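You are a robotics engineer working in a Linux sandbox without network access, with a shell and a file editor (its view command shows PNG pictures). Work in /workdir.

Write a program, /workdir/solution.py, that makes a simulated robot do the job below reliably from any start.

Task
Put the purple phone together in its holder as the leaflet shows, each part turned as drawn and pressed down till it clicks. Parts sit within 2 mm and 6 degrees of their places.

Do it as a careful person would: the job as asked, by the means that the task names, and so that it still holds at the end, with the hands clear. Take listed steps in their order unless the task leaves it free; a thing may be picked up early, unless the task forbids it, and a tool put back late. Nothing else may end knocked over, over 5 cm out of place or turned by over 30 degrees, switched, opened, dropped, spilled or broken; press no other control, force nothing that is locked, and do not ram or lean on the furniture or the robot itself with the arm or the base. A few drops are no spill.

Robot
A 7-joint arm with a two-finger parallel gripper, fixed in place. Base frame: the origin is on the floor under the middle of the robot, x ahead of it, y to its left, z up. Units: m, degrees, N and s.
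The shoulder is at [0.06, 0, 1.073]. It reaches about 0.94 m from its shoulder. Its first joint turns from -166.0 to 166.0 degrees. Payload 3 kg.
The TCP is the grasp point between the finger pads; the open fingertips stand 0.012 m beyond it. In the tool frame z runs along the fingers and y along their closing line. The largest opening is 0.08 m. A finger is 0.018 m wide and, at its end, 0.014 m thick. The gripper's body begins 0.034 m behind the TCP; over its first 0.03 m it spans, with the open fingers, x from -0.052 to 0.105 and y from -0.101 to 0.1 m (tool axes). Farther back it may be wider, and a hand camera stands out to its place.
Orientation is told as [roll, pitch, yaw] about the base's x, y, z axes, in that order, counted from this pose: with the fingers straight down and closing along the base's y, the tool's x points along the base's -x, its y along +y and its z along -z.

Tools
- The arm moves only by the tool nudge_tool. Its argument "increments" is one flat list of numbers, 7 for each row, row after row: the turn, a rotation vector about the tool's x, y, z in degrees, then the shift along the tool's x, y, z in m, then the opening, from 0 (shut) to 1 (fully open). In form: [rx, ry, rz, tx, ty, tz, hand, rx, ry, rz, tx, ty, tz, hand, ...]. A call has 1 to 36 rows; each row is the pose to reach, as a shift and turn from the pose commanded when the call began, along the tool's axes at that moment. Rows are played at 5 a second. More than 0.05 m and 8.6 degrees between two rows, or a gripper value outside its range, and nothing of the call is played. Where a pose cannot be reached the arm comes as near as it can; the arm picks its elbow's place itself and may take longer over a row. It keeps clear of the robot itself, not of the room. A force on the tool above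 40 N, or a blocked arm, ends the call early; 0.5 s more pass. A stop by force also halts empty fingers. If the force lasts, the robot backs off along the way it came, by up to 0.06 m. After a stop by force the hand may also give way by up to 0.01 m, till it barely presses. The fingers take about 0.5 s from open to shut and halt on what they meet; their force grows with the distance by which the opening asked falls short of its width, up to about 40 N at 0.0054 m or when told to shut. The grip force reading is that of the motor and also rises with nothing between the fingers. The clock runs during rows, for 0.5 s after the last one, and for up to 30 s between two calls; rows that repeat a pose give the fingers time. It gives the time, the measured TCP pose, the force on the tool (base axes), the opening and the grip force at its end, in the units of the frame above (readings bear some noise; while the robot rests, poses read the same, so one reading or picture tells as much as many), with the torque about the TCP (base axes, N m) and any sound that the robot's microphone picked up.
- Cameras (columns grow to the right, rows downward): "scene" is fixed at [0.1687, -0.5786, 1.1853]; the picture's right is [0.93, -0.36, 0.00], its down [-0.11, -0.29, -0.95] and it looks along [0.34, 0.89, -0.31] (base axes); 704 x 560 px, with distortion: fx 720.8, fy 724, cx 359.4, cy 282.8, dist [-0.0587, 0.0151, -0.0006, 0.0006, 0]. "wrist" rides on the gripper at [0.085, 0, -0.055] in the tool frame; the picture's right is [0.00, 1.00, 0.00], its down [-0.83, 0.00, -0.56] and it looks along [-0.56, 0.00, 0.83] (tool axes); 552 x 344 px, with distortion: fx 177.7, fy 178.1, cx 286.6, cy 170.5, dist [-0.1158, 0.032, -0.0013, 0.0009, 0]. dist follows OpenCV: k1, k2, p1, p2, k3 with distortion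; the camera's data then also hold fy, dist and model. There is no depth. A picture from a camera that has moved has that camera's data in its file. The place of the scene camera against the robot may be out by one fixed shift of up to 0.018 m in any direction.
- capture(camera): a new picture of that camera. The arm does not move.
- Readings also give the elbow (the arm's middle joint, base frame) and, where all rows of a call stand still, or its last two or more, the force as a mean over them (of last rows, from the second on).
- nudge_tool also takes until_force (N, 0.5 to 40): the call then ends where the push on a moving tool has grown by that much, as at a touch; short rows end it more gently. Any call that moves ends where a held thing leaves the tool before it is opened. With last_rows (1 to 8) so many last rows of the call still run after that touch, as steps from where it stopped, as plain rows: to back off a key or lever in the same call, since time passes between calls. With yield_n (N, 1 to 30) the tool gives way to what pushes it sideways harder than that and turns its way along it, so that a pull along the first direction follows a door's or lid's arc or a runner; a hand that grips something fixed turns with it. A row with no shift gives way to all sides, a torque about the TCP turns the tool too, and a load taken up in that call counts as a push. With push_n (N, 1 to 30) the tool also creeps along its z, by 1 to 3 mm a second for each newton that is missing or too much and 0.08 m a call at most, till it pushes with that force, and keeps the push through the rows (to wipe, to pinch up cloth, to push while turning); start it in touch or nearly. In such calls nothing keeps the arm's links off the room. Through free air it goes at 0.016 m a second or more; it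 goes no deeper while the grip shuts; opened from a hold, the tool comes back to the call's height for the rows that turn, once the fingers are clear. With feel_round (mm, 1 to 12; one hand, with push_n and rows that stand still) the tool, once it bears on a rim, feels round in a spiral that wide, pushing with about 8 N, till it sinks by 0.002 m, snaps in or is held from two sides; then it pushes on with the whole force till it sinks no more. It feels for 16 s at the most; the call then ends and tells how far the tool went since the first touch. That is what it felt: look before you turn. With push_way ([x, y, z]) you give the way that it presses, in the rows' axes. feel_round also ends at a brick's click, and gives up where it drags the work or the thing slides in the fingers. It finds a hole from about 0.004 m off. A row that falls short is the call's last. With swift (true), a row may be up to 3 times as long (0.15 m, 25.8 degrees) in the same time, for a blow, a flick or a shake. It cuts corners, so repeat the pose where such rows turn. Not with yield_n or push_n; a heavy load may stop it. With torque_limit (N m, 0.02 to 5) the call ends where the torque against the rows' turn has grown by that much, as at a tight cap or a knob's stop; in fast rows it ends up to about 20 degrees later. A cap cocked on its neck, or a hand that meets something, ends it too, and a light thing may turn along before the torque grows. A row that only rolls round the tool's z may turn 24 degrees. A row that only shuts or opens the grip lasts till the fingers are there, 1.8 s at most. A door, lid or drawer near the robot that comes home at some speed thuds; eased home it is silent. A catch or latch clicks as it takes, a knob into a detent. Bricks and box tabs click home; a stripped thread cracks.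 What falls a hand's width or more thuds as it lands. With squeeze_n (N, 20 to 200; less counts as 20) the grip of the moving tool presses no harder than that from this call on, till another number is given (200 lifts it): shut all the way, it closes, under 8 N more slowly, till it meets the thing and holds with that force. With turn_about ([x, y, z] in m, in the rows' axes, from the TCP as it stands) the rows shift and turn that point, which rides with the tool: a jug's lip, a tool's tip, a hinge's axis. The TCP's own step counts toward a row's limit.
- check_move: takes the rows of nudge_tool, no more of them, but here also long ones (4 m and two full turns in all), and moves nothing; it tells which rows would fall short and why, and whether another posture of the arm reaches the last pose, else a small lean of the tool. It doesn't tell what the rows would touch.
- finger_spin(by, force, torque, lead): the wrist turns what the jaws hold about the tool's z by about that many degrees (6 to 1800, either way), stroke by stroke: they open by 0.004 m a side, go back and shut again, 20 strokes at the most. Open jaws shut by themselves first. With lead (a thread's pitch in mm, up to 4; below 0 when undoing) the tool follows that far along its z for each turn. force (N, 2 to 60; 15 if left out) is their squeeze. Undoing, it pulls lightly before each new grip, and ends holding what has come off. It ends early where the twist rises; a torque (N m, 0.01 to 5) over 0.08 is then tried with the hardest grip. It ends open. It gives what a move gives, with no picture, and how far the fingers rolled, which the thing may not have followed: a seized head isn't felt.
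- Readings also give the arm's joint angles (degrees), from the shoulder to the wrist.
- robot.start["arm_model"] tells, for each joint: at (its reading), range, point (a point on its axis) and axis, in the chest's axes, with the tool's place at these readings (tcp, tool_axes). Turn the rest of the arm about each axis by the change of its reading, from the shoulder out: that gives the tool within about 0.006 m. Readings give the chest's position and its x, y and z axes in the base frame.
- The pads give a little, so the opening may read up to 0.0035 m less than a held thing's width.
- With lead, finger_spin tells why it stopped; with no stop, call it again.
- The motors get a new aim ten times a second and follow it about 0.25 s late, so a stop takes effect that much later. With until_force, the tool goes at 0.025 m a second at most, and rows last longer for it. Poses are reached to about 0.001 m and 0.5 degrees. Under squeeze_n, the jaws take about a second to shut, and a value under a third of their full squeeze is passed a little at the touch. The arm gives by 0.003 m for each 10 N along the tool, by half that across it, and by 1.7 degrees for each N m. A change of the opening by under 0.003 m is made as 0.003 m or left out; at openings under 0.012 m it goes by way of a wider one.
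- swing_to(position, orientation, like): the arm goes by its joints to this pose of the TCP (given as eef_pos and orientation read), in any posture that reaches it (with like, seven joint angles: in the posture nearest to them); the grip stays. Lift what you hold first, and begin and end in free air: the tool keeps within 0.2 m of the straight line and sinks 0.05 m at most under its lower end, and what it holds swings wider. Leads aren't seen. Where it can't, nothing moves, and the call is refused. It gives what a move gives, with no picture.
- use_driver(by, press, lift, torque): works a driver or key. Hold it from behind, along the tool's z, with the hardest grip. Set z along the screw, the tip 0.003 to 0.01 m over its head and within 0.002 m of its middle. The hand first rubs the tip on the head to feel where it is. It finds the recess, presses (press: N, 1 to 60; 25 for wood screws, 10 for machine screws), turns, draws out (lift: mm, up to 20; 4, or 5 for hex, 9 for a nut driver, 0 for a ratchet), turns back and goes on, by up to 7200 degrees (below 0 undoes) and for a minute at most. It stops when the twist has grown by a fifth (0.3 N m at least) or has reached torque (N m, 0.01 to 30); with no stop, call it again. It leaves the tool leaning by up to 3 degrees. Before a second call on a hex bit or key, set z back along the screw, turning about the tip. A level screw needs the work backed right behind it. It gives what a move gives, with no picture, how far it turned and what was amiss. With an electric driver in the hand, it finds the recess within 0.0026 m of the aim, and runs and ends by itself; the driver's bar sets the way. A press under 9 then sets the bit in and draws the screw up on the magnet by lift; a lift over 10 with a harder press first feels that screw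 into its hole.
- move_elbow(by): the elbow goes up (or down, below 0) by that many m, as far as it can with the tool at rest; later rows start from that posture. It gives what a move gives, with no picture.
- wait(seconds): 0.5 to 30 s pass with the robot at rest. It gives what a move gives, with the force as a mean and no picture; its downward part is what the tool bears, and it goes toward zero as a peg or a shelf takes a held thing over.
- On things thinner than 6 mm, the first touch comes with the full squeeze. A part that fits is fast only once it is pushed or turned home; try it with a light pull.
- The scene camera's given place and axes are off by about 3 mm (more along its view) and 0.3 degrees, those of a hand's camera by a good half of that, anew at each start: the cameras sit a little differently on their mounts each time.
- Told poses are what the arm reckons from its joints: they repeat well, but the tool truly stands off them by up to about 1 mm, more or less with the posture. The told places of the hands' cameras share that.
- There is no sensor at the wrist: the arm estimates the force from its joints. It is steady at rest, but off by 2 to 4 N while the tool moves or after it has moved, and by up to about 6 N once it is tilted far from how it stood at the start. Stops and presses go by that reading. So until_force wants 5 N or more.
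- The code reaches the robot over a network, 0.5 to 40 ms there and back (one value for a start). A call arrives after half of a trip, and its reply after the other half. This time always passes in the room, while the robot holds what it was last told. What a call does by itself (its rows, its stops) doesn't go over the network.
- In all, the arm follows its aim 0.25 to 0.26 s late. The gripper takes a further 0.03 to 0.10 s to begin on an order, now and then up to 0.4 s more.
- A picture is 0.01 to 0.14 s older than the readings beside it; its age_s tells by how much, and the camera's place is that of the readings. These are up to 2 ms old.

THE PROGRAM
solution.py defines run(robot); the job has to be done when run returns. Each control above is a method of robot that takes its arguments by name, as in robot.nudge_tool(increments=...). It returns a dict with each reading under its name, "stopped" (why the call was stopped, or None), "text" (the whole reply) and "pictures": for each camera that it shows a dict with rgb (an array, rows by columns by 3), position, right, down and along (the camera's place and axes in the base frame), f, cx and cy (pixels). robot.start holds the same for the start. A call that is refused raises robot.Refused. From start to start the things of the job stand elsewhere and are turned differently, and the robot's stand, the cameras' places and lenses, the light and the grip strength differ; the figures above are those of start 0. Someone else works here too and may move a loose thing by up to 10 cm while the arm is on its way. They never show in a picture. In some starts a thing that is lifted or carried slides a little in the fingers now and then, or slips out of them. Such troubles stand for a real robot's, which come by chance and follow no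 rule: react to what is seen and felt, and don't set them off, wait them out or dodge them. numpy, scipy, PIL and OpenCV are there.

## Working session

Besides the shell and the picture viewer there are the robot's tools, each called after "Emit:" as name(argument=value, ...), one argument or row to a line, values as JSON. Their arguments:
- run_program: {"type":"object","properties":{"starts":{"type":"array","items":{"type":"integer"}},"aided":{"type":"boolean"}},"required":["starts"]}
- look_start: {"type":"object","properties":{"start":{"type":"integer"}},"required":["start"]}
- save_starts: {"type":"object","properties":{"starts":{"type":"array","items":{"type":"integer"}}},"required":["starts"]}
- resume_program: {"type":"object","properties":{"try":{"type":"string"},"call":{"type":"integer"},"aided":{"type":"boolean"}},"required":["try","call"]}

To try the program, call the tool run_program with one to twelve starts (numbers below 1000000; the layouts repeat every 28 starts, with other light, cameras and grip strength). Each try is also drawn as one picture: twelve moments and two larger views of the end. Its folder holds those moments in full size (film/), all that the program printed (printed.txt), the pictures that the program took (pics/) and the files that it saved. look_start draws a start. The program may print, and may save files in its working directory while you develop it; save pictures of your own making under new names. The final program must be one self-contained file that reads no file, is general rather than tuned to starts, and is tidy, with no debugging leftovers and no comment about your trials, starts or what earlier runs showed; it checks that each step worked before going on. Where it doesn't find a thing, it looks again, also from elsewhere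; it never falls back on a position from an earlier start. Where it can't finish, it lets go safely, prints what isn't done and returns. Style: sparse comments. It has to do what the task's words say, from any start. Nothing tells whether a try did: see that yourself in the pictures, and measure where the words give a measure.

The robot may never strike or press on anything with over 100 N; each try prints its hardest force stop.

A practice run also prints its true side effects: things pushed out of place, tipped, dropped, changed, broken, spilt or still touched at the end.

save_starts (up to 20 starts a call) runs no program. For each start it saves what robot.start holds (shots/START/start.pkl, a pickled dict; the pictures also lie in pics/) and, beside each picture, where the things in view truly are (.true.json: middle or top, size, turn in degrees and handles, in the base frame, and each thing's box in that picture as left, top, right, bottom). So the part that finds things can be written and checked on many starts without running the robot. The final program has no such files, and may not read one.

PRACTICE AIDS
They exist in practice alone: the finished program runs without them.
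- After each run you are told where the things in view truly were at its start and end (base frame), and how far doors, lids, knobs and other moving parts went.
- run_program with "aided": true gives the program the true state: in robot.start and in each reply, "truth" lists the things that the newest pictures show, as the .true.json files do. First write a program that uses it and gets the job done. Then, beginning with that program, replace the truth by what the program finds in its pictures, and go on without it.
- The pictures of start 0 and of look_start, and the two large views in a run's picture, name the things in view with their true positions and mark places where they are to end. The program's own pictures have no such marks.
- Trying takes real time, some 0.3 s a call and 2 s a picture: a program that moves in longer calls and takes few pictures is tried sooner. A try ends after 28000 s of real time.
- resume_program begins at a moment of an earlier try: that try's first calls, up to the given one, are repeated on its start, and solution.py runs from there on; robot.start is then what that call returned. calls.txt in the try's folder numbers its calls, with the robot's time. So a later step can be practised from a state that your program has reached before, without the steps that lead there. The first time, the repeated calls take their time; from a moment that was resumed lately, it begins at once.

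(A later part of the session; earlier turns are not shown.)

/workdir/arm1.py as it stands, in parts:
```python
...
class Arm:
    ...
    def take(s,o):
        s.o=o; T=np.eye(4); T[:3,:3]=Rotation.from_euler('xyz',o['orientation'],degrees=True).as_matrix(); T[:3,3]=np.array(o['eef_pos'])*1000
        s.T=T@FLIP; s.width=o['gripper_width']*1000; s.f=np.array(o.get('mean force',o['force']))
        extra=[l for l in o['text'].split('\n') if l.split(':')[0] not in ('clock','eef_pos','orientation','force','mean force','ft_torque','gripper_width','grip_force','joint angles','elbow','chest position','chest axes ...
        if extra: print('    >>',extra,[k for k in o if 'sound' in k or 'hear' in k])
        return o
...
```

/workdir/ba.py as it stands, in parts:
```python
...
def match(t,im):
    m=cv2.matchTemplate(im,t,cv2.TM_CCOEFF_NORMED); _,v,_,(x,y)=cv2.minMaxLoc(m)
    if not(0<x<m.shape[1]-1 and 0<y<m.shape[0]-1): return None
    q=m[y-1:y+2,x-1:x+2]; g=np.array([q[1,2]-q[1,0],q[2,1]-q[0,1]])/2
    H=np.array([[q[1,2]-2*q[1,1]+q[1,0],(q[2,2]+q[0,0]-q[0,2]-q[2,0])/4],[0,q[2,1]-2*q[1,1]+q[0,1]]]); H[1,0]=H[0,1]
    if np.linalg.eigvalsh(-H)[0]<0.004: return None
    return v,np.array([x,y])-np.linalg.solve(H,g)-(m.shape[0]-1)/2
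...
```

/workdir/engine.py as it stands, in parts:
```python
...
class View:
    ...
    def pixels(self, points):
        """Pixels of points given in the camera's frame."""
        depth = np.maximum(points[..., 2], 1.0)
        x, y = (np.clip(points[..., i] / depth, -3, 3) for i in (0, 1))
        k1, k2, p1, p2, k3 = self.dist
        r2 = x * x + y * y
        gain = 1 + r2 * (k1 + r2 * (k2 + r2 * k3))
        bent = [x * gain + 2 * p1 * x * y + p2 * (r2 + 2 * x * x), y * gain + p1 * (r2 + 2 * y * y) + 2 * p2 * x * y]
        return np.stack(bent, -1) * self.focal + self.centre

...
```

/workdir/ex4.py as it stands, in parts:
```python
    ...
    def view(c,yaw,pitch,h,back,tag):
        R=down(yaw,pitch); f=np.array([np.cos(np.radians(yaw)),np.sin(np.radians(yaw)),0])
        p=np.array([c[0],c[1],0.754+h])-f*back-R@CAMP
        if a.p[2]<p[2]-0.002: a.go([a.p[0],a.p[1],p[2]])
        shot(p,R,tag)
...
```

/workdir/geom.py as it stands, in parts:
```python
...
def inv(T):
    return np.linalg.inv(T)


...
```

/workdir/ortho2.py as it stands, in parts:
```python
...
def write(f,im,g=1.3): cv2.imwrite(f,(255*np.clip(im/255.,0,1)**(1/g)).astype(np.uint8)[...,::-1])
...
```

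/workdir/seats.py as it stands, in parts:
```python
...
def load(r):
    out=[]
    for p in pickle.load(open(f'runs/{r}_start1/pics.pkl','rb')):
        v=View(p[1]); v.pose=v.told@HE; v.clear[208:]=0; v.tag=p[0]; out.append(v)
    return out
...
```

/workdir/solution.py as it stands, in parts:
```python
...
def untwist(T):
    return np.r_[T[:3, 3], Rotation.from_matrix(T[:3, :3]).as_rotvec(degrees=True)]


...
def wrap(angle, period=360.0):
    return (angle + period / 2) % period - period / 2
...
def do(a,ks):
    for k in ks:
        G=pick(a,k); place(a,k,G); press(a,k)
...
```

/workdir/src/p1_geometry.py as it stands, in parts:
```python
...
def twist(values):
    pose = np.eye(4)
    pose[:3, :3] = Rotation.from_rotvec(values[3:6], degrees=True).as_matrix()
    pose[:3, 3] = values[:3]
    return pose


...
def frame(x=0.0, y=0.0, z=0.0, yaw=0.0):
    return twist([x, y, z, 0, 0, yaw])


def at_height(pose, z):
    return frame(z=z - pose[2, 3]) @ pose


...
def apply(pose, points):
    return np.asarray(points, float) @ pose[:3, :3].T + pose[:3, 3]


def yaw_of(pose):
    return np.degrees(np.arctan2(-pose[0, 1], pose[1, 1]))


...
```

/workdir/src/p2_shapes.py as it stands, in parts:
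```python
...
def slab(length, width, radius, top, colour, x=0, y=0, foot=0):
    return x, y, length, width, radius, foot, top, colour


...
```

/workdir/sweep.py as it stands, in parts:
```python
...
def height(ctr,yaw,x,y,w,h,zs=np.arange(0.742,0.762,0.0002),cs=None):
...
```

View /workdir/tmp/sheet.png

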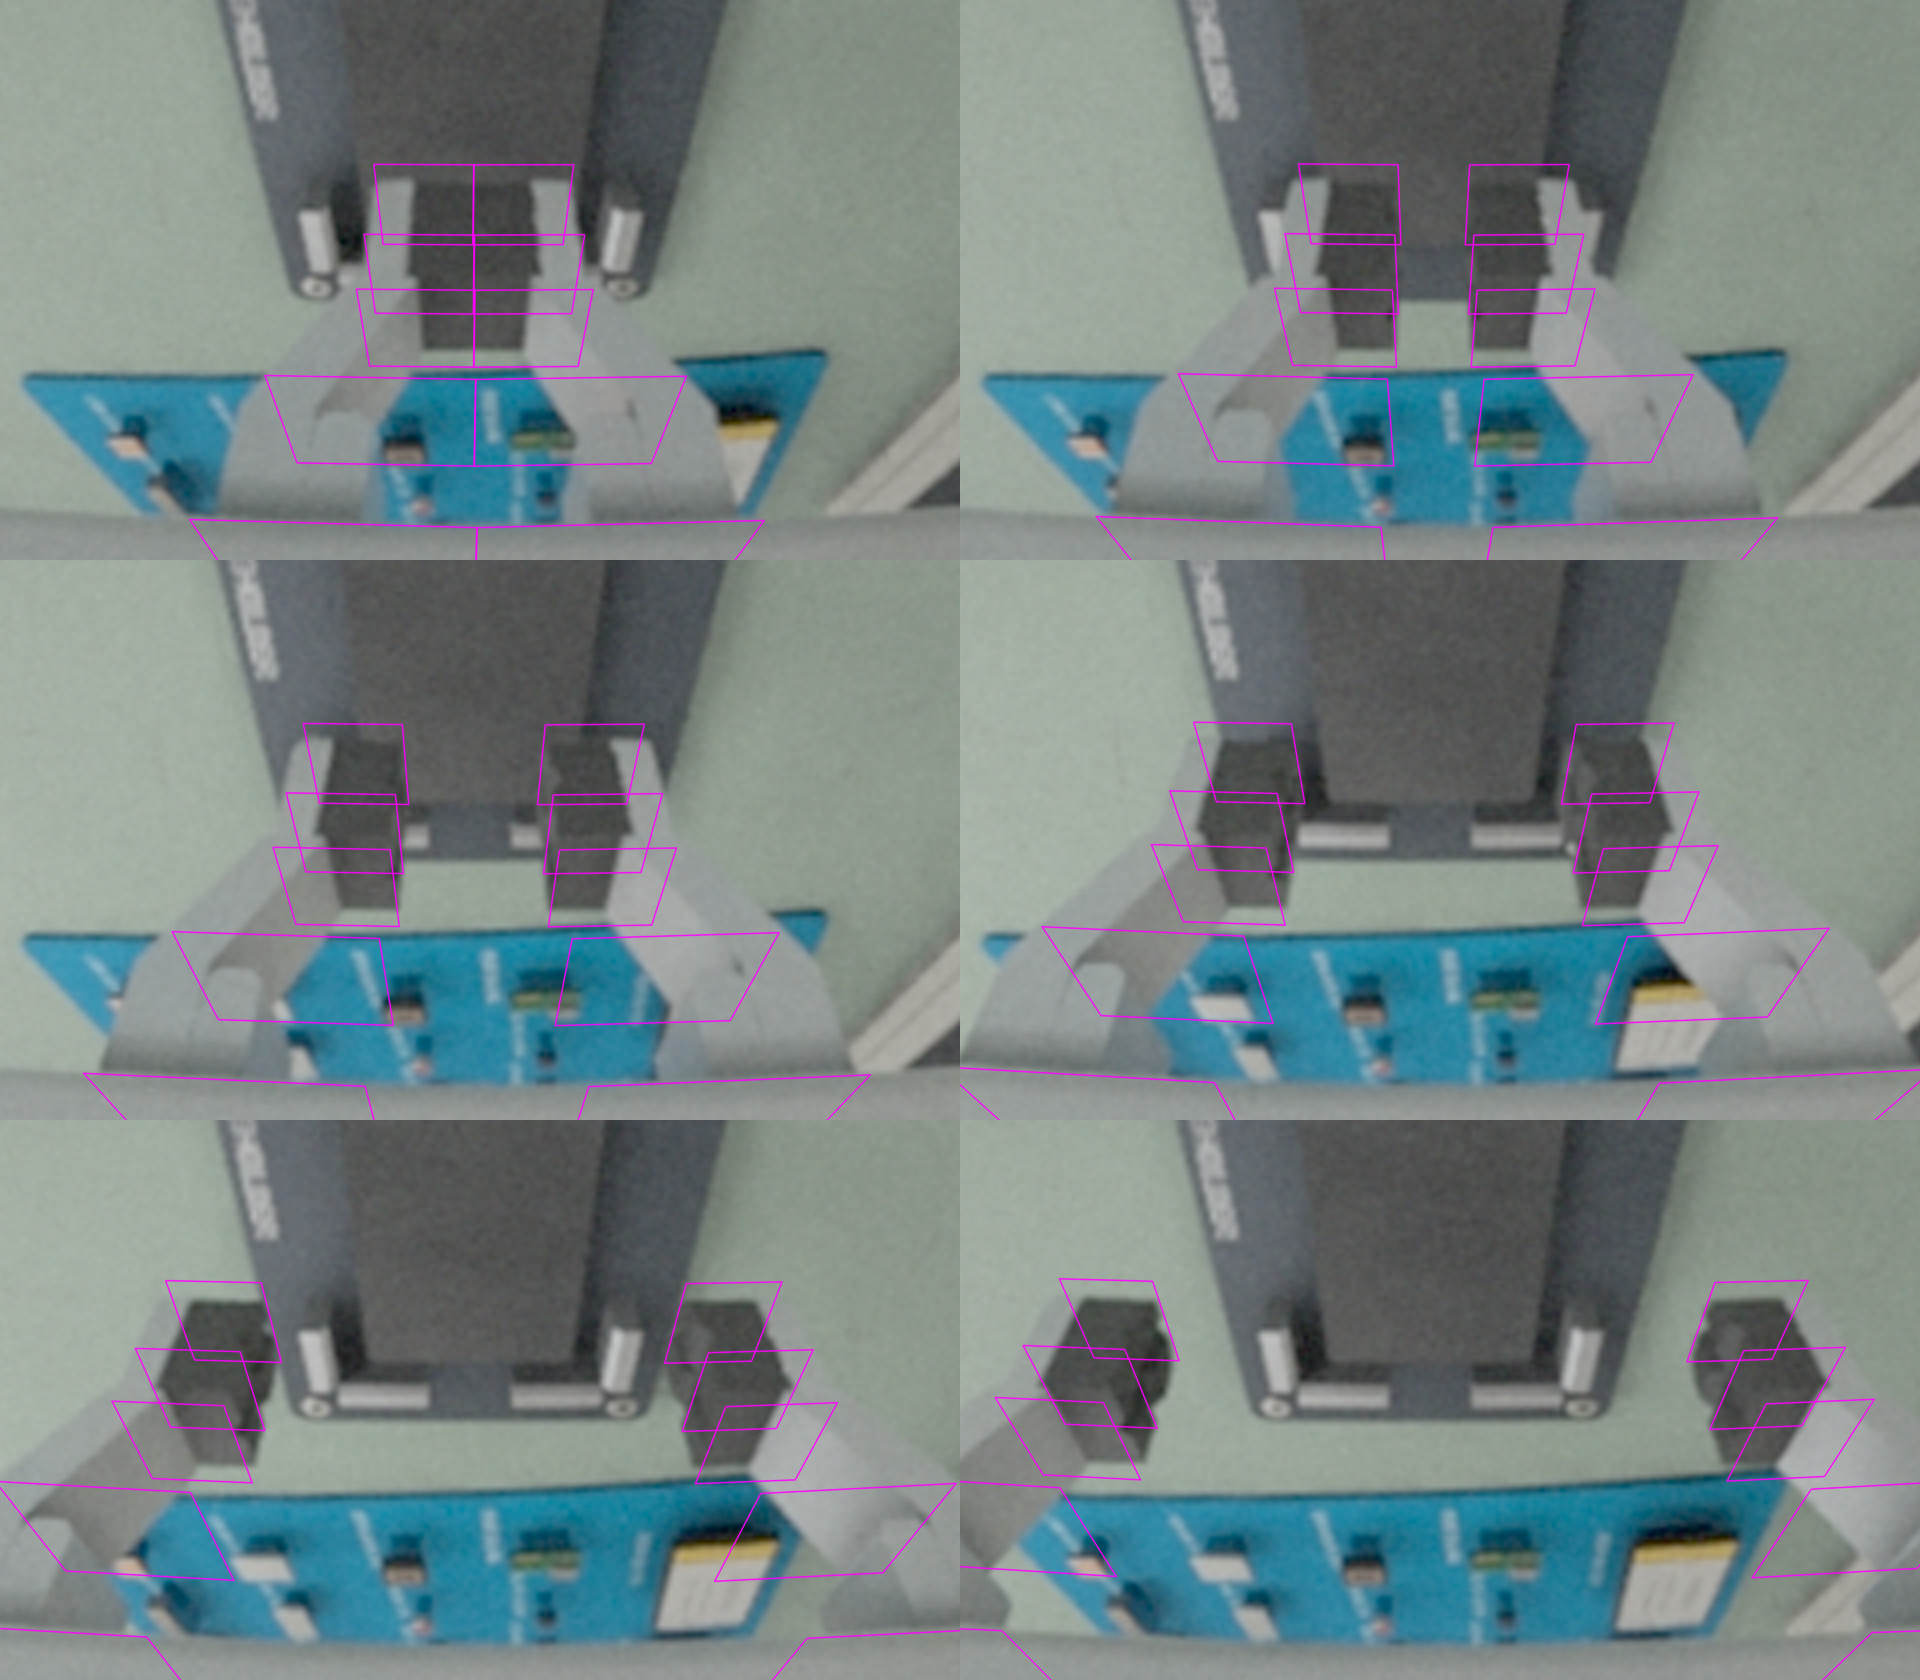

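```bash
cd /workdir && cat > src/p3_parts.py <<'EOF'
PALETTE = dict(
    silver=(94, 93, 84), yellow=(153, 121, 19), black=(28, 28, 27), pink=(122, 81, 63), grey=(46, 47, 41),
    green=(21, 65, 38), gold=(120, 95, 40), steel=(81, 82, 79), teal=(16, 46, 54), chip=(30, 31, 30),
    tin=(63, 71, 70), white=(149, 148, 140), orange=(143, 81, 21), blue=(40, 64, 92), lens=(29, 30, 29),
    glass=(36, 37, 38), red=(127, 39, 35), copper=(89, 60, 37), brass=(105, 84, 51), navy=(37, 37, 44),
    purple=(52, 34, 68), lilac=(82, 68, 92), slate=(33, 37, 41), mat=(1, 85, 120), table=(105, 121, 105))


@dataclass(frozen=True)
class Part:
    """The phone's frame has its origin on the holder's pad and the holder's arrow at -x; a part's lies on its foot."""

    name: str
    mat: str
    rest: tuple     # x, y and turn of its labelled post on the mat
    seat: tuple     # x, y and z in the phone, once it is home
    grip: tuple     # x, y and z of the fingertips in the part's frame, and the hand's heading
    width: float    # between the fingers
    release: float  # z in the phone at which the fingers just clear their neighbours
    press: tuple    # x, y and z in the phone of the spot to press, once it is home

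    @property
    def shape(self):
        return SHAPES[self.name]


STEPS = [
    Part("chassis", "large", (0, -94, 0), (0, 0, 0), (0, 0, -1.5, 180), 66, 1.2, (9, 8.85, 2.4)),
    Part("port board", "small", (-81, 46, 0), (57.5, -14.8, 2.3), (2.5, 0, -1, 180), 25.5, 5.6, (60, -14.7, 6.6)),
    Part("logic board", "large", (0, 0, 0), (-4, 0, 2.4), (2, -21, -0.8, 180), 16, 5.4, (-8, -21, 5.3)),
    Part("headphone module", "small", (81, 46, 0), (-61.5, 15.75, 2.4), (0, 0, 1.6, 90), 10, 4.3, (-61.5, 17, 6.5)),
    Part("ear speaker", "small", (27, 46, 0), (-61.5, 0, 2.4), (0, 0, 1.6, 90), 8, 4.3, (-61.5, 0, 6.5)),
    Part("selfie camera", "small", (-27, 46, 0), (-61.5, -16, 2.4), (0, 0, 0.8, 90), 9, 5.1, (-61.5, -18, 6.7)),
    Part("coin motor", "small", (-27, -4, 0), (57.5, 23.6, 2.3), (2.5, 0, 1.4, 180), 9, 3.9, (60, 24, 6.3)),
    Part("speaker block", "small", (-81, -4, 0), (57.9, 8.3, 2.4), (2, 0, 2.6, 180), 16, 4.6, (60, 8.3, 7.6)),
    Part("square shield", "small", (-81, -56, 0), (-43, 17, 4.5), (0, 0, -0.2, 180), 19, 6.1, (-43, 18, 6.6)),
    Part("zoom camera", "small", (81, -4, 0), (-43, -3, 4.5), (0, 0, 0.8, 180), 10, 6.4, (-43, -3, 8.6)),
    Part("wide camera", "small", (27, -4, 0), (-43, -19, 4.5), (0, -3, 0.8, 90), 12, 6.4, (-43, -21, 8.4)),
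    Part("memory card", "small", (81, -56, 0), (30, -21, 5.3), (-3.5, 0, -1.6, 180), 11, 8.5, (30, -27, 6.4)),
    Part("micro sim", "small", (27, -56, 0), (11.5, -21, 5.3), (0, 0, -1.6, 180), 12, 8.5, (11.5, -21, 6.4)),
    Part("long shield", "small", (-27, -56, 0), (-15, -21, 4), (6, 0, -0.2, 180), 12, 6.1, (-15, -27, 6.5)),
    Part("link board", "small", (-81, -108, 0), (48.5, -21, 3.9), (0, -3, -0.2, 90), 15, 7.2, (52, -24, 6.2)),
    Part("pouch battery", "small", (-54, 108, 0), (9, 8.85, 2.5), (0, 0, 1.6, 180), 37.6, 5.5, (9, 8.85, 6.8)),
    Part("antenna cover", "small", (-27, -108, -90), (-61.5, 0, 2.4), (0, 0, 3.2, 180), 50, 4.1, (-61.5, 0, 8)),
    Part("charging coil", "small", (54, 108, 0), (9, 8.85, 7), (0, 0, -1.5, 180), 37.6, 8.9, (9, 8.85, 7.9)),
    Part("back shell", "large", (0, 96, 0), (0, 0, 4.3), (0, 0, 0.5, 180), 66, 5.6, (0, 0, 9.5)),
    Part("camera bezel", "small", (27, -108, 90), (-43, -11, 9.5), (0, 0, -0.2, 90), 17, 11.2, (-43, -11, 11.6)),
]
MATS = {"small": slab(222, 288, 7, -8, "mat", foot=-11), "large": slab(178, 288, 7, -8, "mat", y=-2, foot=-11)}
POST_TOP = -2.8
BENCH_GUESS = 754.0


def shifted(shape, x, y, turn=0, z=0):
    """A shape moved by x, y, z after a turn by a multiple of 90 degrees."""
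    pose, across = frame(x, y, 0, turn), round(turn / 90) % 2
    return [(*apply(pose, [cx, cy, 0])[:2], *((b, a) if across else (a, b)), radius, foot + z, top + z, colour)
            for cx, cy, a, b, radius, foot, top, colour in shape]


def laid_mat(name, parts):
    return [MATS[name]] + [layer for part in parts if part.mat == name for layer in shifted(part.shape, *part.rest)]
EOF
cat > src/p4_vision.py <<'EOF'


# ---------------------------------------------------------------- seeing

FINGER = [(12, 9, 15), (-8, 10, 20), (-20, 11, 31), (-34, 11, 33)]  # z, half width, thickness


class View:
    """One picture with its lens and its camera's pose; `clear` is 0 where the hand hides the room."""

    known_rays = {}

    def __init__(self, picture, mount=np.eye(4)):
        self.rgb = picture["rgb"].astype(np.float32)
        self.size = np.array(self.rgb.shape[1::-1])
        u, _, vt = np.linalg.svd(np.array([picture[k] for k in ("right", "down", "along")], float).T)
        self.pose = frame(*np.array(picture["position"]) * 1000)
        self.pose[:3, :3] = u @ vt
        self.pose = self.pose @ mount
        self.focal = np.array([picture["f"], picture.get("fy", picture["f"])], float)
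        self.centre = np.array([picture["cx"], picture["cy"]], float)
        self.dist = np.array(picture.get("dist", np.zeros(5)), float)
        self.clear = np.ones(self.rgb.shape[:2], np.float32)

    def hide_hand(self, tool, opening):
        seen = inv(self.pose) @ tool
        for side in (-1, 1):
            corners = [(i * half, side * (opening / 2 + j * thickness), z)
                       for z, half, thickness in FINGER for i in (-1, 1) for j in (0, 1)]
            cv2.fillConvexPoly(self.clear, cv2.convexHull(np.int32(np.round(self.pixels(apply(seen, corners))))), 0)
        self.clear[int(self.pixels(apply(seen, [0, 0, -27]))[1]):] = 0

    @property
    def rays(self):
        key = (*self.focal, *self.centre, *self.dist)
        if key not in self.known_rays:
            grid = np.stack(np.meshgrid(*map(np.arange, self.size)), -1).astype(float)
            lens = np.array([[self.focal[0], 0, self.centre[0]], [0, self.focal[1], self.centre[1]], [0, 0, 1]])
            flat = cv2.undistortPointsIter(grid.reshape(-1, 1, 2), lens, self.dist, None, None, (3, 60, 1e-7))
            self.known_rays[key] = np.float32(np.dstack([flat.reshape(grid.shape), np.ones(grid.shape[:2])]))
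        return self.known_rays[key]

    def pixels(self, points):
        """Pixels of points given in the camera's frame."""
        depth = np.maximum(points[..., 2], 1.0)
        x, y = (np.clip(points[..., i] / depth, -3, 3) for i in (0, 1))
        k1, k2, p1, p2, k3 = self.dist
        r2 = x * x + y * y
        gain = 1 + r2 * (k1 + r2 * (k2 + r2 * k3))
        bent = [x * gain + 2 * p1 * x * y + p2 * (r2 + 2 * x * x), y * gain + p1 * (r2 + 2 * y * y) + 2 * p2 * x * y]
        return np.stack(bent, -1) * self.focal + self.centre

    def boxes(self, seen, shape, margin):
        """Pixel bounds of each layer of a shape whose pose in the camera's frame is `seen`."""
        corners = [[(x + i * a / 2, y + j * b / 2, z) for i in (-1, 0, 1) for j in (-1, 0, 1) for z in (foot, top)]
                   for x, y, a, b, _, foot, top, _ in shape]
        uv = self.pixels(apply(seen, corners))
        return np.clip(np.c_[uv.min(1) - margin, uv.max(1) + margin + 1], 0, np.tile(self.size, 2)).astype(int)

    def from_above(self, plane, ticks):
        """The picture laid out on a grid in the plane z = 0 of a pose, and where the camera sees that plane."""
        uv = np.float32(self.pixels(apply(inv(self.pose) @ plane, flat_grid(ticks))))
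        return cv2.remap(self.rgb, uv, None, cv2.INTER_LINEAR), cv2.remap(self.clear, uv, None, cv2.INTER_LINEAR) > 0.99


def flat_grid(ticks):
    return np.dstack([*np.meshgrid(ticks, ticks), np.zeros((len(ticks), len(ticks)))])


def blur(image, sigma):
    return cv2.GaussianBlur(image, (0, 0), sigma).reshape(image.shape)


def outline_distance(px, py, layer):
    x, y, length, width, radius = map(float, layer[:5])
    qx, qy = np.abs(px - x) - (length / 2 - radius), np.abs(py - y) - (width / 2 - radius)
    return np.hypot(np.maximum(qx, 0), np.maximum(qy, 0)) + np.minimum(np.maximum(qx, qy), 0) - radius


def radius_of(shape):
    return max(np.hypot(abs(x) + length / 2, abs(y) + width / 2) for x, y, length, width, *_ in shape)


def search(view, shape, around, within, turns, ground, step, avoid=()):
    """The level pose within `within` of `around` at which the shape's plan best fits the view, and its score."""
    margin = 4 * step + 1
    half = int((radius_of(shape) + margin) / step) + 1
    span = int(within / step) + 1
    grid = flat_grid(np.arange(-half, half + 1) * step)
    plan, nearest = np.float32(grid * 0 + PALETTE[ground]), np.inf
    for layer in shape:
        distance = outline_distance(grid[..., 0], grid[..., 1], layer)
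        plan += np.float32(np.clip(0.5 - distance / step, 0, 1))[..., None] * (np.float32(PALETTE[layer[7]]) - plan)
        nearest = np.minimum(nearest, distance)
    plan, counts = blur(plan, 1.0), np.float32(nearest < margin)
    photo, seen = view.from_above(around @ frame(z=shape[0][6]), np.arange(-half - span, half + span + 1) * step)
    photo[~seen] = np.median(photo[seen], 0) if seen.any() else 0
    photo += np.float32(np.indices(seen.shape).sum(0) % 2)[..., None]
    places = apply(around, flat_grid(np.arange(-span, span + 1) * step))
    allowed = np.linalg.norm(places - around[:3, 3], axis=2) <= within
    for other in avoid:
        allowed &= np.linalg.norm(places[..., :2] - other[:2, 3], axis=2) > 8
    best = around, -1.0
    for turn in turns:
        spin = cv2.getRotationMatrix2D((half, half), -float(turn), 1)
        turned, mask = (cv2.warpAffine(image, spin, counts.shape) for image in (plan, counts))
        scores = cv2.matchTemplate(photo, turned, cv2.TM_CCOEFF_NORMED, mask=np.float32(mask > 0.99))
        scores[~(allowed & (scores <= 1))] = -1
        row, column = np.unravel_index(scores.argmax(), scores.shape)
        if scores[row, column] > best[1]:
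            best = around @ frame((column - span) * step, (row - span) * step, 0, turn), float(scores[row, column])
    return best


def coverage(distance):
    return np.clip(0.5 - distance / (np.hypot(*np.gradient(distance)) + 1e-6), 0, 1)


class Match:
    """Compares a shape with one view by their edges; the colours of its faces are taken from the view."""

    def __init__(self, view, shape, seen, scale):
        self.view, self.shape, self.scale = view, shape, scale
        boxes = view.boxes(seen, shape, 8 + 3 * scale)
        self.low, self.high = boxes[:, :2].min(0), boxes[:, 2:].max(0)
        self.area = np.s_[self.low[1]:self.high[1], self.low[0]:self.high[0]]
        self.clear = view.clear[self.area][..., None]
        self.usable = (self.high - self.low).min() > 8 and self.clear.sum() > 50
        if self.usable:
            self.weights = [np.maximum(blur(self.clear, sigma), 1e-3) for sigma in (scale, 2.5 + scale)]
            self.data = self.edges(view.rgb[self.area])
            self.names = sorted({layer[7] for layer in shape} | {layer[7] + " side" for layer in shape
                                                                 if layer[6] > layer[5]})

    def edges(self, image):
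        image = image * self.clear
        return (blur(image, self.scale) / self.weights[0] - blur(image, 2.5 + self.scale) / self.weights[1]) * self.clear

    def draw(self, seen, colours):
        back = np.float32(inv(seen))
        eye, rays = back[:3, 3], self.view.rays[self.area] @ back[:3, :3].T
        slant = rays[..., :2] / np.maximum(-rays[..., 2:], 0.02)
        image = np.zeros((*rays.shape[:2], colours.shape[1]), np.float32)
        boxes = np.clip(self.view.boxes(seen, self.shape, 2), np.tile(self.low, 2), np.tile(self.high, 2))
        for layer, (u0, v0, u1, v1) in zip(self.shape, boxes - np.tile(self.low, 2)):
            if u1 - u0 < 2 or v1 - v0 < 2:
                continue
            at, (foot, top, name) = np.s_[v0:v1, u0:u1], layer[5:]
            cuts = [outline_distance(*(eye[i] + slant[at][..., i] * (eye[2] - z) for i in (0, 1)), layer)
                    for z in np.linspace(top, foot, 1 + min(int(np.ceil(top - foot)), 5), dtype=np.float32)]
            for face, distance in [(name + " side", np.min(cuts, 0))] * (top > foot) + [(name, cuts[0])]:
                image[at] += coverage(distance)[..., None] * (colours[self.names.index(face)] - image[at])
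        return self.edges(blur(image, 0.9))

    def explain(self, values):
        """Face colours that come nearest to the given weighted pixel values."""
        basis = self.basis * self.trust
        return np.linalg.solve(basis.T @ basis + 0.02 * np.eye(len(self.names)), basis.T @ values)

    def compare(self, seen):
        basis = self.draw(seen, np.eye(len(self.names), dtype=np.float32))
        self.band = np.abs(basis).max(2) > 0.01
        self.basis, data = basis[self.band], self.data[self.band]
        self.trust = np.ones((len(data), 1), np.float32)
        for _ in range(2):
            self.colours = np.float32(self.explain(data * self.trust))
            self.drawn = self.basis @ self.colours
            miss = np.linalg.norm(data - self.drawn, axis=1, keepdims=True)
            self.noise = max(np.median(miss), 1.0) if len(miss) else 1.0
            self.trust = (1 + (miss / (2.5 * self.noise)) ** 2) ** -0.5
        self.score = float(((data ** 2).sum() - (miss ** 2).sum()) / ((data ** 2).sum() + 1e-6))
        return ((data - self.drawn) * self.trust / self.noise).ravel()

    def change(self, seen):
        """How the drawing differs at a nearby pose, less what other colours would explain."""
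        step = (self.draw(seen, self.colours)[self.band] - self.drawn) * self.trust
        return ((step - (self.basis * self.trust) @ self.explain(step)) / self.noise).ravel()


def fit(views, shape, seen_by, spread, scales=(2.0, 0.7)):
    """The parameters for which seen_by(view, parameters) lays the shape onto each view, and the worst view's score.

    `spread` tells how far each parameter is expected to lie from zero.
    """
    spread = np.asarray(spread, float)
    free, values, matches = np.flatnonzero(spread), np.zeros(len(spread)), []
    for scale in scales:
        matches = [match for view in views if (match := Match(view, shape, seen_by(view, values), scale)).usable]
        for _ in range(8 if matches else 0):
            residual = np.concatenate([match.compare(seen_by(match.view, values)) for match in matches])
            slopes = np.array([np.concatenate([match.change(seen_by(match.view, values + nudge)) for match in matches])
                               for nudge in 0.05 * np.eye(len(values))[free]]) / 0.05
            prior = ((3 + 3 * scale) / spread[free]) ** 2
            step = np.linalg.solve(slopes @ slopes.T + np.diag(prior), slopes @ residual - prior * values[free])
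            largest = np.abs(step).max()
            values[free] += step * (0.5 + scale) / max(largest, 0.5 + scale)
            if largest < 0.05 * scale:
                break
    return values, min((match.score for match in matches), default=0.0)


def refine(views, shape, pose, spread, scales=(2.0, 0.7)):
    values, score = fit(views, shape, lambda view, p: inv(view.pose) @ pose @ twist(p), spread, scales)
    return pose @ twist(values), score
EOF
cat > dev.py <<'EOF'
import pickle,json,time,glob,sys
for f in sorted(glob.glob('/workdir/src/p[0-9]*.py')): exec(compile(open(f).read(),f,'exec'))
np.set_printoptions(precision=2,suppress=True,linewidth=170)
def xyz(T): return np.r_[T[:3,3],yaw_of(T)]
EOF
cat > t4.py <<'EOF'
from dev import *
for s in range(14):
    st=pickle.load(open(f'shots/{s}/start.pkl','rb')); v=View(st['pictures']['scene']); t=time.time()
    tr={}
    for c in('scene','wrist'): tr.update({t['name']:t for t in json.load(open(f'shots/{s}/pics/000_{c}.true.json'))['things']})
    H,sc=search(v,HOLDER,frame(450,200,754),600,np.arange(-135,45,5),'table',5)
    out=[]
    for m in MATS:
        M,ms=search(v,laid_mat(m,STEPS),H@frame(260 if m=='small' else -220,0,-3),120,np.arange(-15,16,3),'table',4)
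        out.append((xyz(inv(H)@M)[[0,1,3]],round(ms,2)))
    print(s,xyz(H),round(sc,2),out,round(time.time()-t,1),st['chest position'],st['eef_pos'],st['orientation'])
EOF
python3 t4.py
```

```text
0 [615. 355. 754. -90.] 0.79 [(array([220., -32.,   3.]), 0.54), (array([-236.,  -44.,   -3.]), 0.67)] 1.4 [-0.0, -0.0002, 1.0729] [0.4724, -0.196, 1.0867] [0.0, 0.1, 0.0]
1 [630. 305. 754. -90.] 0.75 [(array([268.,  -4.,   3.]), 0.71), (array([-212.,  -52.,   -3.]), 0.78)] 1.4 [-0.0, -0.0, 1.0732] [0.4188, -0.103, 1.031] [0.0, 0.0, 0.0]
2 [295. 620. 754. -45.] 0.74 [(array([228.,   4.,   6.]), 0.49), (array([-256.,   -4.,    3.]), 0.52)] 1.3 [-0.0, -0.0002, 1.073] [0.4016, 0.0863, 1.0623] [0.0, -0.1, 0.0]
3 [640. 325. 754. -90.] 0.78 [(array([224., -40.,  -6.]), 0.48), (array([-244.,  -20.,   -0.]), 0.54)] 1.4 [-0.0001, -0.0001, 1.0731] [0.4675, 0.1301, 0.9998] [0.0, 0.0, -0.1]
4 [230. 600. 754. -45.] 0.76 [(array([232., -40., -12.]), 0.74), (array([-224.,  -12.,    9.]), 0.84)] 1.3 [0.0001, -0.0, 1.0731] [0.4355, 0.2132, 0.982] [0.0, 0.0, 0.0]
5 [255. 630. 754. -45.] 0.75 [(array([228., -56.,  -0.]), 0.51), (array([-224.,   -8.,    3.]), 0.52)] 1.3 [0.0001, 0.0, 1.0731] [-0.0814, 0.4458, 1.0124] [0.0, 0.0, 0.0]
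6 [265. 625. 754. -45.] 0.75 [(array([240., -32.,  -0.]), 0.69), (array([-216.,  -32.,   -0.]), 0.69)] 1.4 [-0.0, -0.0001, 1.0729] [0.1079, 0.5097, 1.0614] [0.0, 0.0, 0.0]
7 [330. 635. 754. -45.] 0.79 [(array([232., -48.,  -0.]), 0.58), (array([-248.,  -36.,   -6.]), 0.63)] 1.4 [0.0, -0.0002, 1.0731] [0.1807, 0.3636, 0.9978] [-0.2, 0.0, 0.1]
8 [220. 600. 754. -45.] 0.72 [(array([220., -20.,  -9.]), 0.62), (array([-228.,  -16.,    9.]), 0.68)] 1.3 [0.0001, -0.0001, 1.073] [0.172, 0.3839, 1.0346] [0.0, 0.0, 0.0]
9 [260. 630. 754. -45.] 0.72 [(array([224., -52.,  -6.]), 0.47), (array([-232.,  -40.,   -0.]), 0.54)] 1.3 [0.0, -0.0, 1.0732] [0.4914, 0.264, 1.0116] [0.0, 0.1, 0.0]
10 [625. 315. 754. -90.] 0.69 [(array([220., -16.,   6.]), 0.46), (array([-212.,  -48.,   -0.]), 0.59)] 1.3 [-0.0, -0.0, 1.073] [0.4779, 0.083, 1.0209] [0.0, 0.0, 0.0]
11 [635. 360. 754. -90.] 0.7 [(array([228., -64.,  -0.]), 0.78), (array([-204.,  -60.,    3.]), 0.82)] 1.4 [0.0001, -0.0001, 1.0731] [0.4799, -0.0745, 0.9876] [0.0, -0.1, -0.1]
12 [580. 350. 754. -90.] 0.78 [(array([272., -56.,  -0.]), 0.75), (array([-204.,  -32.,    6.]), 0.76)] 1.4 [0.0001, 0.0, 1.0729] [0.4712, 0.1162, 1.0188] [0.0, 0.0, 0.0]
13 [675. 360. 754. -90.] 0.8 [(array([232., -52.,  -0.]), 0.73), (array([-228.,  -60.,   -6.]), 0.76)] 1.4 [0.0001, 0.0, 1.073] [0.4414, -0.0696, 1.019] [0.0, 0.0, 0.0]
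```

```bash
cd /workdir && python3 - <<'EOF'
import re
s=open('src/p3_parts.py').read()
floors={"chassis":-5,"port board":4.6,"logic board":4.6,"headphone module":5.9,"ear speaker":5.9,"selfie camera":5.9,"coin motor":5.3,"speaker block":7.2,"square shield":5.9,"zoom camera":7.2,"wide camera":7.2,"memory card":6.9,"micro sim":6.9,"long shield":5.9,"link board":7,"pouch battery":7.1,"antenna cover":4.6,"charging coil":7.4,"back shell":-5,"camera bezel":10.5}
out=[]
for l in s.split('\n'):
    m=re.match(r'    Part\("([^"]+)"',l)
    if m: l=re.sub(r', [-\d.]+, (\([^()]*\)\),)$',lambda q:f', {floors[m.group(1)]}, '+q.group(1),l)
    out.append(l)
s='\n'.join(out).replace("    release: float  # z in the phone at which the fingers just clear their neighbours","    floor: float    # z in the phone above which the fingertips clear its neighbours")
open('src/p3_parts.py','w').write(s)
EOF
sed -n 9,50p src/p3_parts.py
cat > src/p5_arm.py <<'EOF'


# ---------------------------------------------------------------- the arm

SHOULDER = np.array([60.0, 0.0, 1073.0])
REACH = 695.0
TIP = frame(z=12)
CAMERA_OFFSET = 85.0


def hand_at(x, y, z, heading, pitch=0.0):
    """The tool's pose with the fingertips at x, y, z; the camera trails the heading."""
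    return frame(x, y, z, heading) @ twist([0, 0, 0, 0, 180 + pitch, 0]) @ inv(TIP)


def camera_over(x, y, z, heading):
    return frame(x, y, z, heading) @ hand_at(CAMERA_OFFSET, 0, 0, 0)


def lowest_tip(tool):
    return apply(tool @ TIP, [(-9, 0, 0), (9, 0, 0)])[:, 2].min()


def stretch(tool):
    """How far the arm's wrist is from its shoulder."""
    out = apply(tool, [0, 0, -207]) - SHOULDER
    across = out - (out @ tool[:3, 2]) * tool[:3, 2]
    return np.linalg.norm(out - 88 * across / np.linalg.norm(across))


def outward(tool):
    direction = tool[:2, 3] - SHOULDER[:2]
    return direction / np.linalg.norm(direction)


def within_reach(tool):
    while stretch(tool) > REACH:
        tool = frame(*-5 * outward(tool)) @ tool
    return tool


def wound_yaw(tool):
    """The tool's yaw, counted so that no turn between two such values passes the last joint's stop."""
    azimuth = np.degrees(np.arctan2(*outward(tool)[::-1]))
    return azimuth + 45 - wrap(azimuth - yaw_of(tool) + 45)


def path(start, end, pace):
    turn = wound_yaw(end) - wound_yaw(start)
    lean = untwist(frame(yaw=-turn) @ end @ inv(start))[3:]
    shift = end[:3, 3] - start[:3, 3]
    count = int(max(np.linalg.norm(shift) / pace, (abs(turn) + np.linalg.norm(lean)) / 8)) + 1
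    poses = []
    for share in np.arange(1, count + 1) / count:
        pose = frame(yaw=turn * share) @ twist([0, 0, 0, *lean * share]) @ start
        pose[:3, 3] = start[:3, 3] + shift * share
        poses.append(pose)
    return poses


class Arm:
    """Moves to absolute poses by keeping track of the pose last commanded."""

    def __init__(self, robot):
        self.robot = robot
        self.read(robot.start)
        self.aim, self.gap = self.pose, min(self.width, 80.0)

    def read(self, reply):
        self.pose = frame(*np.array(reply["eef_pos"]) * 1000)
        self.pose[:3, :3] = Rotation.from_euler("xyz", reply["orientation"], degrees=True).as_matrix() * [-1, 1, -1]
        self.width = reply["gripper_width"] * 1000
        self.force = np.array(reply.get("mean force", reply["force"]))
        self.clicked = "snap" in str(reply.get("heard")) or "click" in str(reply.get("heard"))
        self.stopped = reply.get("stopped")
        self.reply = reply  #D
        if self.stopped or reply.get("heard") or "reach" in reply["text"]: log("   >>", self.stopped, reply.get("heard"), [l for l in reply["text"].split("\n") if "reach" in l], reply["joint angles"])  #D

    def play(self, poses, touching=False, **options):
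        rows = [untwist(inv(self.aim) @ pose) for pose in poses]
        increments = [float(value) for row in rows for value in (*row[3:], *row[:3] / 1000, self.gap / 80)]
        self.read(self.robot.nudge_tool(increments=increments, **options))
        lag = untwist(inv(poses[-1]) @ self.pose)
        if self.stopped:
            self.aim = self.pose
        else:
            self.aim = poses[-1] @ twist(lag * (0 if touching else 0.3 if np.abs(lag).max() < 1.5 else 1))
        return not self.stopped

    def move(self, target, pace=35.0, rest=1, **options):
        while len(poses := path(self.aim, target, pace)) + rest > 36:
            if not self.play(poses[:30], **options):
                return False
        return self.play(poses + [target] * rest, **options)

    def settle(self, target, tolerance, tries=6):
        """Friction in the joints leaves a small random error, so the move is repeated till it is small enough."""
        for _ in range(tries):
            if not self.move(target, pace=10, rest=2):
                return False
            error = self.pose[:3, 3] - target[:3, 3]
            if np.abs(error * [1, 1, 0.6]).max() < tolerance:
                break
        log("   settle", _ + 1, untwist(inv(target) @ self.pose), self.force)  #D
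        return True

    def set_fingers(self, gap):
        self.gap = float(np.clip(gap, 0, 80))
        return self.play([self.aim], touching=True, squeeze_n=20)
EOF
cat > src/p6_job.py <<'EOF'


# ---------------------------------------------------------------- the job

CRUISE = 20.0
CALIBRATION_VIEWS = [(-60, -25, 45), (-40, -32, 90), (40, -32, 90), (60, -25, 135), (85, 0, 180), (-10, 0, 180),
                     (60, 30, 225)]
PHONE_VIEWS = [(75, 0, 180), (0, 0, 180), (0, -40, 90)]
FIRMEST_PRESS = 34.0


class Trouble(Exception):
    pass


class Job:
    def __init__(self, robot):
        self.robot, self.arm = robot, Arm(robot)
        self.mount = np.eye(4)
        self.phone = frame(450, 200, BENCH_GUESS)
        self.mats = {}
        self.left = list(STEPS)

    def look(self, tag=""):
        picture = self.robot.capture(camera="wrist")["pictures"]["wrist"]
        keep(self, tag, picture)  #D
        view = View(picture, self.mount)
        view.hide_hand(self.arm.pose, self.arm.width)
        return view

    def raised(self, tool, height=CRUISE):
        return frame(z=max(0.0, self.phone[2, 3] + height - lowest_tip(tool))) @ tool

    def rise(self):
        above = self.raised(self.arm.aim)
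        return above[2, 3] < self.arm.aim[2, 3] + 2 or self.arm.move(above, pace=10, rest=0)

    def travel(self, tool, gap=None):
        """Goes to a pose, or to above it if it lies below the cruising height."""
        if not self.rise():
            return False
        if gap is not None:
            self.arm.gap = min(gap, 80)
        return self.arm.move(self.raised(tool))

    def look_from(self, tool, gap=80, tag=""):
        self.travel(within_reach(self.raised(tool)), gap)
        return self.look(tag)

    def find_holder(self):
        scene = View(self.robot.start["pictures"]["scene"])
        self.phone, score = search(scene, HOLDER, self.phone, 600, np.arange(-135, 45, 5), "table", 5)
        log("scene", xyz(self.phone), score)  #D
        view = self.look_from(self.phone @ camera_over(0, -170, 260, 90), tag="survey")
        self.phone, score = search(view, HOLDER, self.phone, 80, np.arange(-10, 11, 2), "table", 2)
        log("survey", xyz(self.phone), score)  #D
        self.phone, score = refine([view], HOLDER, self.phone, [5, 5, 0, 0, 0, 3])
        log("survey", xyz(self.phone), score)  #D

    def find_mats(self):
        view = self.look_from(self.phone @ camera_over(0, -170, 260, 90), tag="survey")
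        for name, side in (("small", 240), ("large", -230)):
            shape = laid_mat(name, self.left)
            pose, score = search(view, shape, self.phone @ frame(side, -30, POST_TOP), 150, np.arange(-20, 21, 2), "table", 3)
            log(name, xyz(pose), score)  #D
            self.mats[name], score = refine([view], [MATS[name]], pose, [5, 5, 0, 0, 0, 3])
            log(name, xyz(self.mats[name]), score)  #D

    def touch_pad(self):
        spot = self.phone @ hand_at(0, 0, 0, 90)
        self.travel(spot, gap=0)
        self.arm.move(self.raised(spot, 6), pace=5, rest=2)
        slack = self.arm.force[2]
        while self.arm.force[2] - slack < 3:
            if lowest_tip(self.arm.aim) < self.phone[2, 3] - 15:
                raise Trouble("the holder's pad was not felt")
            self.arm.play([frame(z=-1.5) @ self.arm.aim] * 3, touching=True)
            log("  touch", lowest_tip(self.arm.pose), self.arm.force)  #D
        self.phone = at_height(self.phone, lowest_tip(self.arm.pose))

    def calibrate(self):
        """Finds the holder and the camera's true place on the hand from views all round the holder."""
        views = [self.look_from(self.phone @ camera_over(x, y, 38, heading), tag="calib") for x, y, heading in CALIBRATION_VIEWS]
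        values, score = fit(views, HOLDER, lambda view, p: inv(view.pose @ twist(p[6:])) @ self.phone @ twist(p[:6]),
                            [5, 5, 0, 0, 0, 2, 3, 3, 3, 0.3, 0.3, 0.3], scales=(5.0, 2.5, 0.7))
        self.phone, self.mount = self.phone @ twist(values[:6]), self.mount @ twist(values[6:])
        log("calibrated", xyz(self.phone), values, score)  #D

    def measure_phone(self, shape):
        views = [self.look_from(self.phone @ camera_over(x, y, CRUISE, heading), tag="phone") for x, y, heading in PHONE_VIEWS]
        pose, score = refine(views, shape, self.phone, [2, 2, 1, 0, 0, 1])
        log("phone", xyz(inv(self.phone) @ pose), score)  #D
        return at_height(pose, self.phone[2, 3])

    def grip_for(self, part, pose):
        """The hand's pose in the part's frame: upright if the arm reaches it, else leaning as little as will do."""
        x, y, z, heading = part.grip
        leeway = 33 if part.width > 60 else 0
        grips = [hand_at(x - leeway * pitch / 24, y, z, heading, pitch) for pitch in sorted(range(-24, 25, 3), key=abs)]
        return min(grips, key=lambda grip: max(stretch(pose @ grip), REACH))

    def locate(self, part, guess):
        size = radius_of(part.shape)
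        gap = part.width + 7
        heading = part.grip[3]
        views = [self.look_from(guess @ frame(yaw=heading) @ camera_over(-15 - 0.4 * size, 0, 0.6 * size, 0), gap, part.name + " over")]
        pose, score = search(views[0], part.shape, guess, 12, np.arange(-9, 10, 3), "mat", max(0.5, size / 60))
        log("  search", xyz(inv(guess) @ pose), score)  #D
        views.append(self.look_from(pose @ self.grip_for(part, pose), gap, part.name + " pre"))
        pose, score = refine(views, part.shape, pose, [2, 2, 1, 0, 0, 4])
        log("  refine", xyz(inv(guess) @ pose), score, xyz(pose), truth(self, part))  #D
        return pose

    def pick(self, part, pose):
        """Grips the part and lifts it; returns its pose in the tool's frame."""
        arm = self.arm
        grip = self.grip_for(part, pose)
        self.travel(pose @ grip, part.width + 7)
        arm.settle(pose @ grip, 0.4, tries=3)
        arm.set_fingers(0)
        held = inv(arm.pose) @ pose
        planned = inv(grip)
        log("  gripped", part.width, arm.width, arm.reply["grip_force"], untwist(inv(planned) @ held), "pitch", untwist(inv(hand_at(*part.grip)) @ grip)[4], stretch(arm.pose), arm.reply["joint angles"])  #D
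        closing = (np.array(planned[:3, 3]) - held[:3, 3]) * [0, 1, 0]
        held = frame(*closing) @ held
        self.rise()
        return held

    def place(self, part, held):
        arm = self.arm
        tool = self.phone @ frame(*part.seat) @ frame(z=1.4) @ inv(held)
        tool = self.raised(tool, part.floor)
        self.travel(tool)
        view = self.look(part.name + " held")
        check_held(self, part, view, held)  #D
        arm.settle(tool, 0.2, tries=8)
        log("  release", arm.width, xyz(inv(self.phone @ frame(*part.seat)) @ arm.pose @ held))  #D
        arm.set_fingers(max(12.5, part.width + 4))
        self.rise()
        check_seat(self, part, "placed")  #D

    def press(self, part):
        arm = self.arm
        spot = self.phone @ hand_at(*part.press, part.grip[3])
        self.travel(spot, gap=0)
        arm.set_fingers(0)
        arm.move(frame(z=4) @ spot, pace=10, rest=3)
        slack, trace = arm.force[2], []
        for depth in np.arange(0, 22, 2.5):
            arm.play([frame(*-0.2 * depth * outward(spot), -depth) @ spot] * 3, touching=True)
            trace.append((round(lowest_tip(arm.pose) - self.phone[2, 3], 1), round(arm.force[2] - slack)))  #D
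            if arm.clicked or arm.stopped or arm.force[2] - slack > FIRMEST_PRESS - 3:
                break
        clicked = arm.clicked
        log("  press", clicked, part.press[2], [(float(a), b) for a, b in trace], arm.force, untwist(inv(spot) @ arm.pose)[:2])  #D
        arm.move(self.raised(spot), pace=10, rest=0)
        return clicked

    def install(self, part):
        log(part.name)  #D
        pose = self.locate(part, self.mats[part.mat] @ frame(part.rest[0], part.rest[1], 0, part.rest[2]))
        held = self.pick(part, pose)
        self.place(part, held)
        self.press(part)
        self.left.remove(part)
        if part.name == "chassis":
            self.phone = self.measure_phone(CHASSIS_MARKS)
        if part.name == "logic board":  #D
            self.measure_phone(shifted(BOARD_MARKS, -4, 0, 0, 3))  #D

    def run(self):
        self.find_holder()
        self.touch_pad()
        self.calibrate()
        self.find_mats()
        for part in STEPS:
            self.install(part)
        self.travel(self.phone @ hand_at(0, -120, 200, 90), gap=80)


def run(robot):
    Job(robot).run()
EOF
cat > src/dev_tail.py <<'EOF'


import pickle, time
np.set_printoptions(precision=2, suppress=True, linewidth=200)
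T0 = time.time(); PICS = []; TRUTH = {}
def log(*a): print(f"{time.time()-T0:4.0f}", *[round(float(x), 2) if isinstance(x, (float, np.floating)) else x for x in a], flush=True)
def xyz(T): return np.r_[T[:3, 3], yaw_of(T)]
def keep(job, tag, picture):
    with open("pics.pkl", "ab") as f: pickle.dump(dict(tag=tag, pic=picture, tool=job.arm.pose, width=job.arm.width, mount=job.mount, phone=job.phone, truth=TRUTH.get("now"), held=getattr(job, "held", None)), f)
def truth(job, part):
    t = [t for t in TRUTH.get("now") or [] if t["name"].endswith(part.name)]
    return (np.array(t[0]["centre"]) * 1000, t[0]["yaw"], t[0]["tilt"]) if t else None
def check_held(job, part, view, held):
    pose = job.arm.pose @ held
    found, score = refine([view], part.shape, pose, [1.5, 1.5, 0.5, 0, 0, 0])
    t = truth(job, part)
    log("  held", job.arm.width, xyz(inv(pose) @ found), score, "truth", t and (apply(inv(pose), t[0]), t[1] - yaw_of(pose), t[2]))
def check_seat(job, part, tag):
    view = job.look(part.name + " " + tag); seat = job.phone @ frame(*part.seat) @ frame(z=1.2)
    found, score = refine([view], part.shape, seat, [1.5, 1.5, 0.1, 0, 0, 3])
    t = truth(job, part)
    log("  " + tag, xyz(inv(seat) @ found), score, "truth", t and (apply(inv(seat), t[0]), t[1] - yaw_of(seat), t[2]))
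class Spy:
    def __init__(s, r): s.r = r; s.start = r.start; s.Refused = r.Refused
    def __getattr__(s, k):
        def call(**kw):
            o = getattr(s.r, k)(**kw)
            if k == "capture":
                t = o.get("truth"); TRUTH["now"] = t["things"] if isinstance(t, dict) and "things" in t else t
            return o
        return call
_run = run
def run(robot): _run(Spy(robot))
EOF
cat > build.sh <<'EOF'
#!/bin/bash
cd /workdir
if [ "$1" = final ]; then cat src/p[0-9]*.py | grep -v '#D$' | sed -E 's/, tag=("[^"]*"|part\.name \+ "[^"]*")//; s/\(self, tag=""\)/(self)/' > solution.py
else cat src/p[0-9]*.py src/dev_tail.py $2 > solution.py; fi
python3 -m py_compile solution.py
EOF
chmod +x build.sh; ./build.sh dev
```

```text
@dataclass(frozen=True)
class Part:
    """The phone's frame has its origin on the holder's pad and the holder's arrow at -x; a part's lies on its foot."""

    name: str
    mat: str
    rest: tuple     # x, y and turn of its labelled post on the mat
    seat: tuple     # x, y and z in the phone, once it is home
    grip: tuple     # x, y and z of the fingertips in the part's frame, and the hand's heading
    width: float    # between the fingers
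    floor: float    # z in the phone above which the fingertips clear its neighbours
    press: tuple    # x, y and z in the phone of the spot to press, once it is home

    @property
    def shape(self):
        return SHAPES[self.name]


STEPS = [
    Part("chassis", "large", (0, -94, 0), (0, 0, 0), (0, 0, -1.5, 180), 66, -5, (9, 8.85, 2.4)),
    Part("port board", "small", (-81, 46, 0), (57.5, -14.8, 2.3), (2.5, 0, -1, 180), 25.5, 4.6, (60, -14.7, 6.6)),
    Part("logic board", "large", (0, 0, 0), (-4, 0, 2.4), (2, -21, -0.8, 180), 16, 4.6, (-8, -21, 5.3)),
    Part("headphone module", "small", (81, 46, 0), (-61.5, 15.75, 2.4), (0, 0, 1.6, 90), 10, 5.9, (-61.5, 17, 6.5)),
    Part("ear speaker", "small", (27, 46, 0), (-61.5, 0, 2.4), (0, 0, 1.6, 90), 8, 5.9, (-61.5, 0, 6.5)),
    Part("selfie camera", "small", (-27, 46, 0), (-61.5, -16, 2.4), (0, 0, 0.8, 90), 9, 5.9, (-61.5, -18, 6.7)),
    Part("coin motor", "small", (-27, -4, 0), (57.5, 23.6, 2.3), (2.5, 0, 1.4, 180), 9, 5.3, (60, 24, 6.3)),
    Part("speaker block", "small", (-81, -4, 0), (57.9, 8.3, 2.4), (2, 0, 2.6, 180), 16, 7.2, (60, 8.3, 7.6)),
    Part("square shield", "small", (-81, -56, 0), (-43, 17, 4.5), (0, 0, -0.2, 180), 19, 5.9, (-43, 18, 6.6)),
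    Part("zoom camera", "small", (81, -4, 0), (-43, -3, 4.5), (0, 0, 0.8, 180), 10, 7.2, (-43, -3, 8.6)),
    Part("wide camera", "small", (27, -4, 0), (-43, -19, 4.5), (0, -3, 0.8, 90), 12, 7.2, (-43, -21, 8.4)),
    Part("memory card", "small", (81, -56, 0), (30, -21, 5.3), (-3.5, 0, -1.6, 180), 11, 6.9, (30, -27, 6.4)),
    Part("micro sim", "small", (27, -56, 0), (11.5, -21, 5.3), (0, 0, -1.6, 180), 12, 6.9, (11.5, -21, 6.4)),
    Part("long shield", "small", (-27, -56, 0), (-15, -21, 4), (6, 0, -0.2, 180), 12, 5.9, (-15, -27, 6.5)),
    Part("link board", "small", (-81, -108, 0), (48.5, -21, 3.9), (0, -3, -0.2, 90), 15, 7, (52, -24, 6.2)),
    Part("pouch battery", "small", (-54, 108, 0), (9, 8.85, 2.5), (0, 0, 1.6, 180), 37.6, 7.1, (9, 8.85, 6.8)),
    Part("antenna cover", "small", (-27, -108, -90), (-61.5, 0, 2.4), (0, 0, 3.2, 180), 50, 4.6, (-61.5, 0, 8)),
    Part("charging coil", "small", (54, 108, 0), (9, 8.85, 7), (0, 0, -1.5, 180), 37.6, 7.4, (9, 8.85, 7.9)),
    Part("back shell", "large", (0, 96, 0), (0, 0, 4.3), (0, 0, 0.5, 180), 66, -5, (0, 0, 9.5)),
    Part("camera bezel", "small", (27, -108, 90), (-43, -11, 9.5), (0, 0, -0.2, 90), 17, 10.5, (-43, -11, 11.6)),
]
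MATS = {"small": slab(222, 288, 7, -8, "mat", foot=-11), "large": slab(178, 288, 7, -8, "mat", y=-2, foot=-11)}
POST_TOP = -2.8
```

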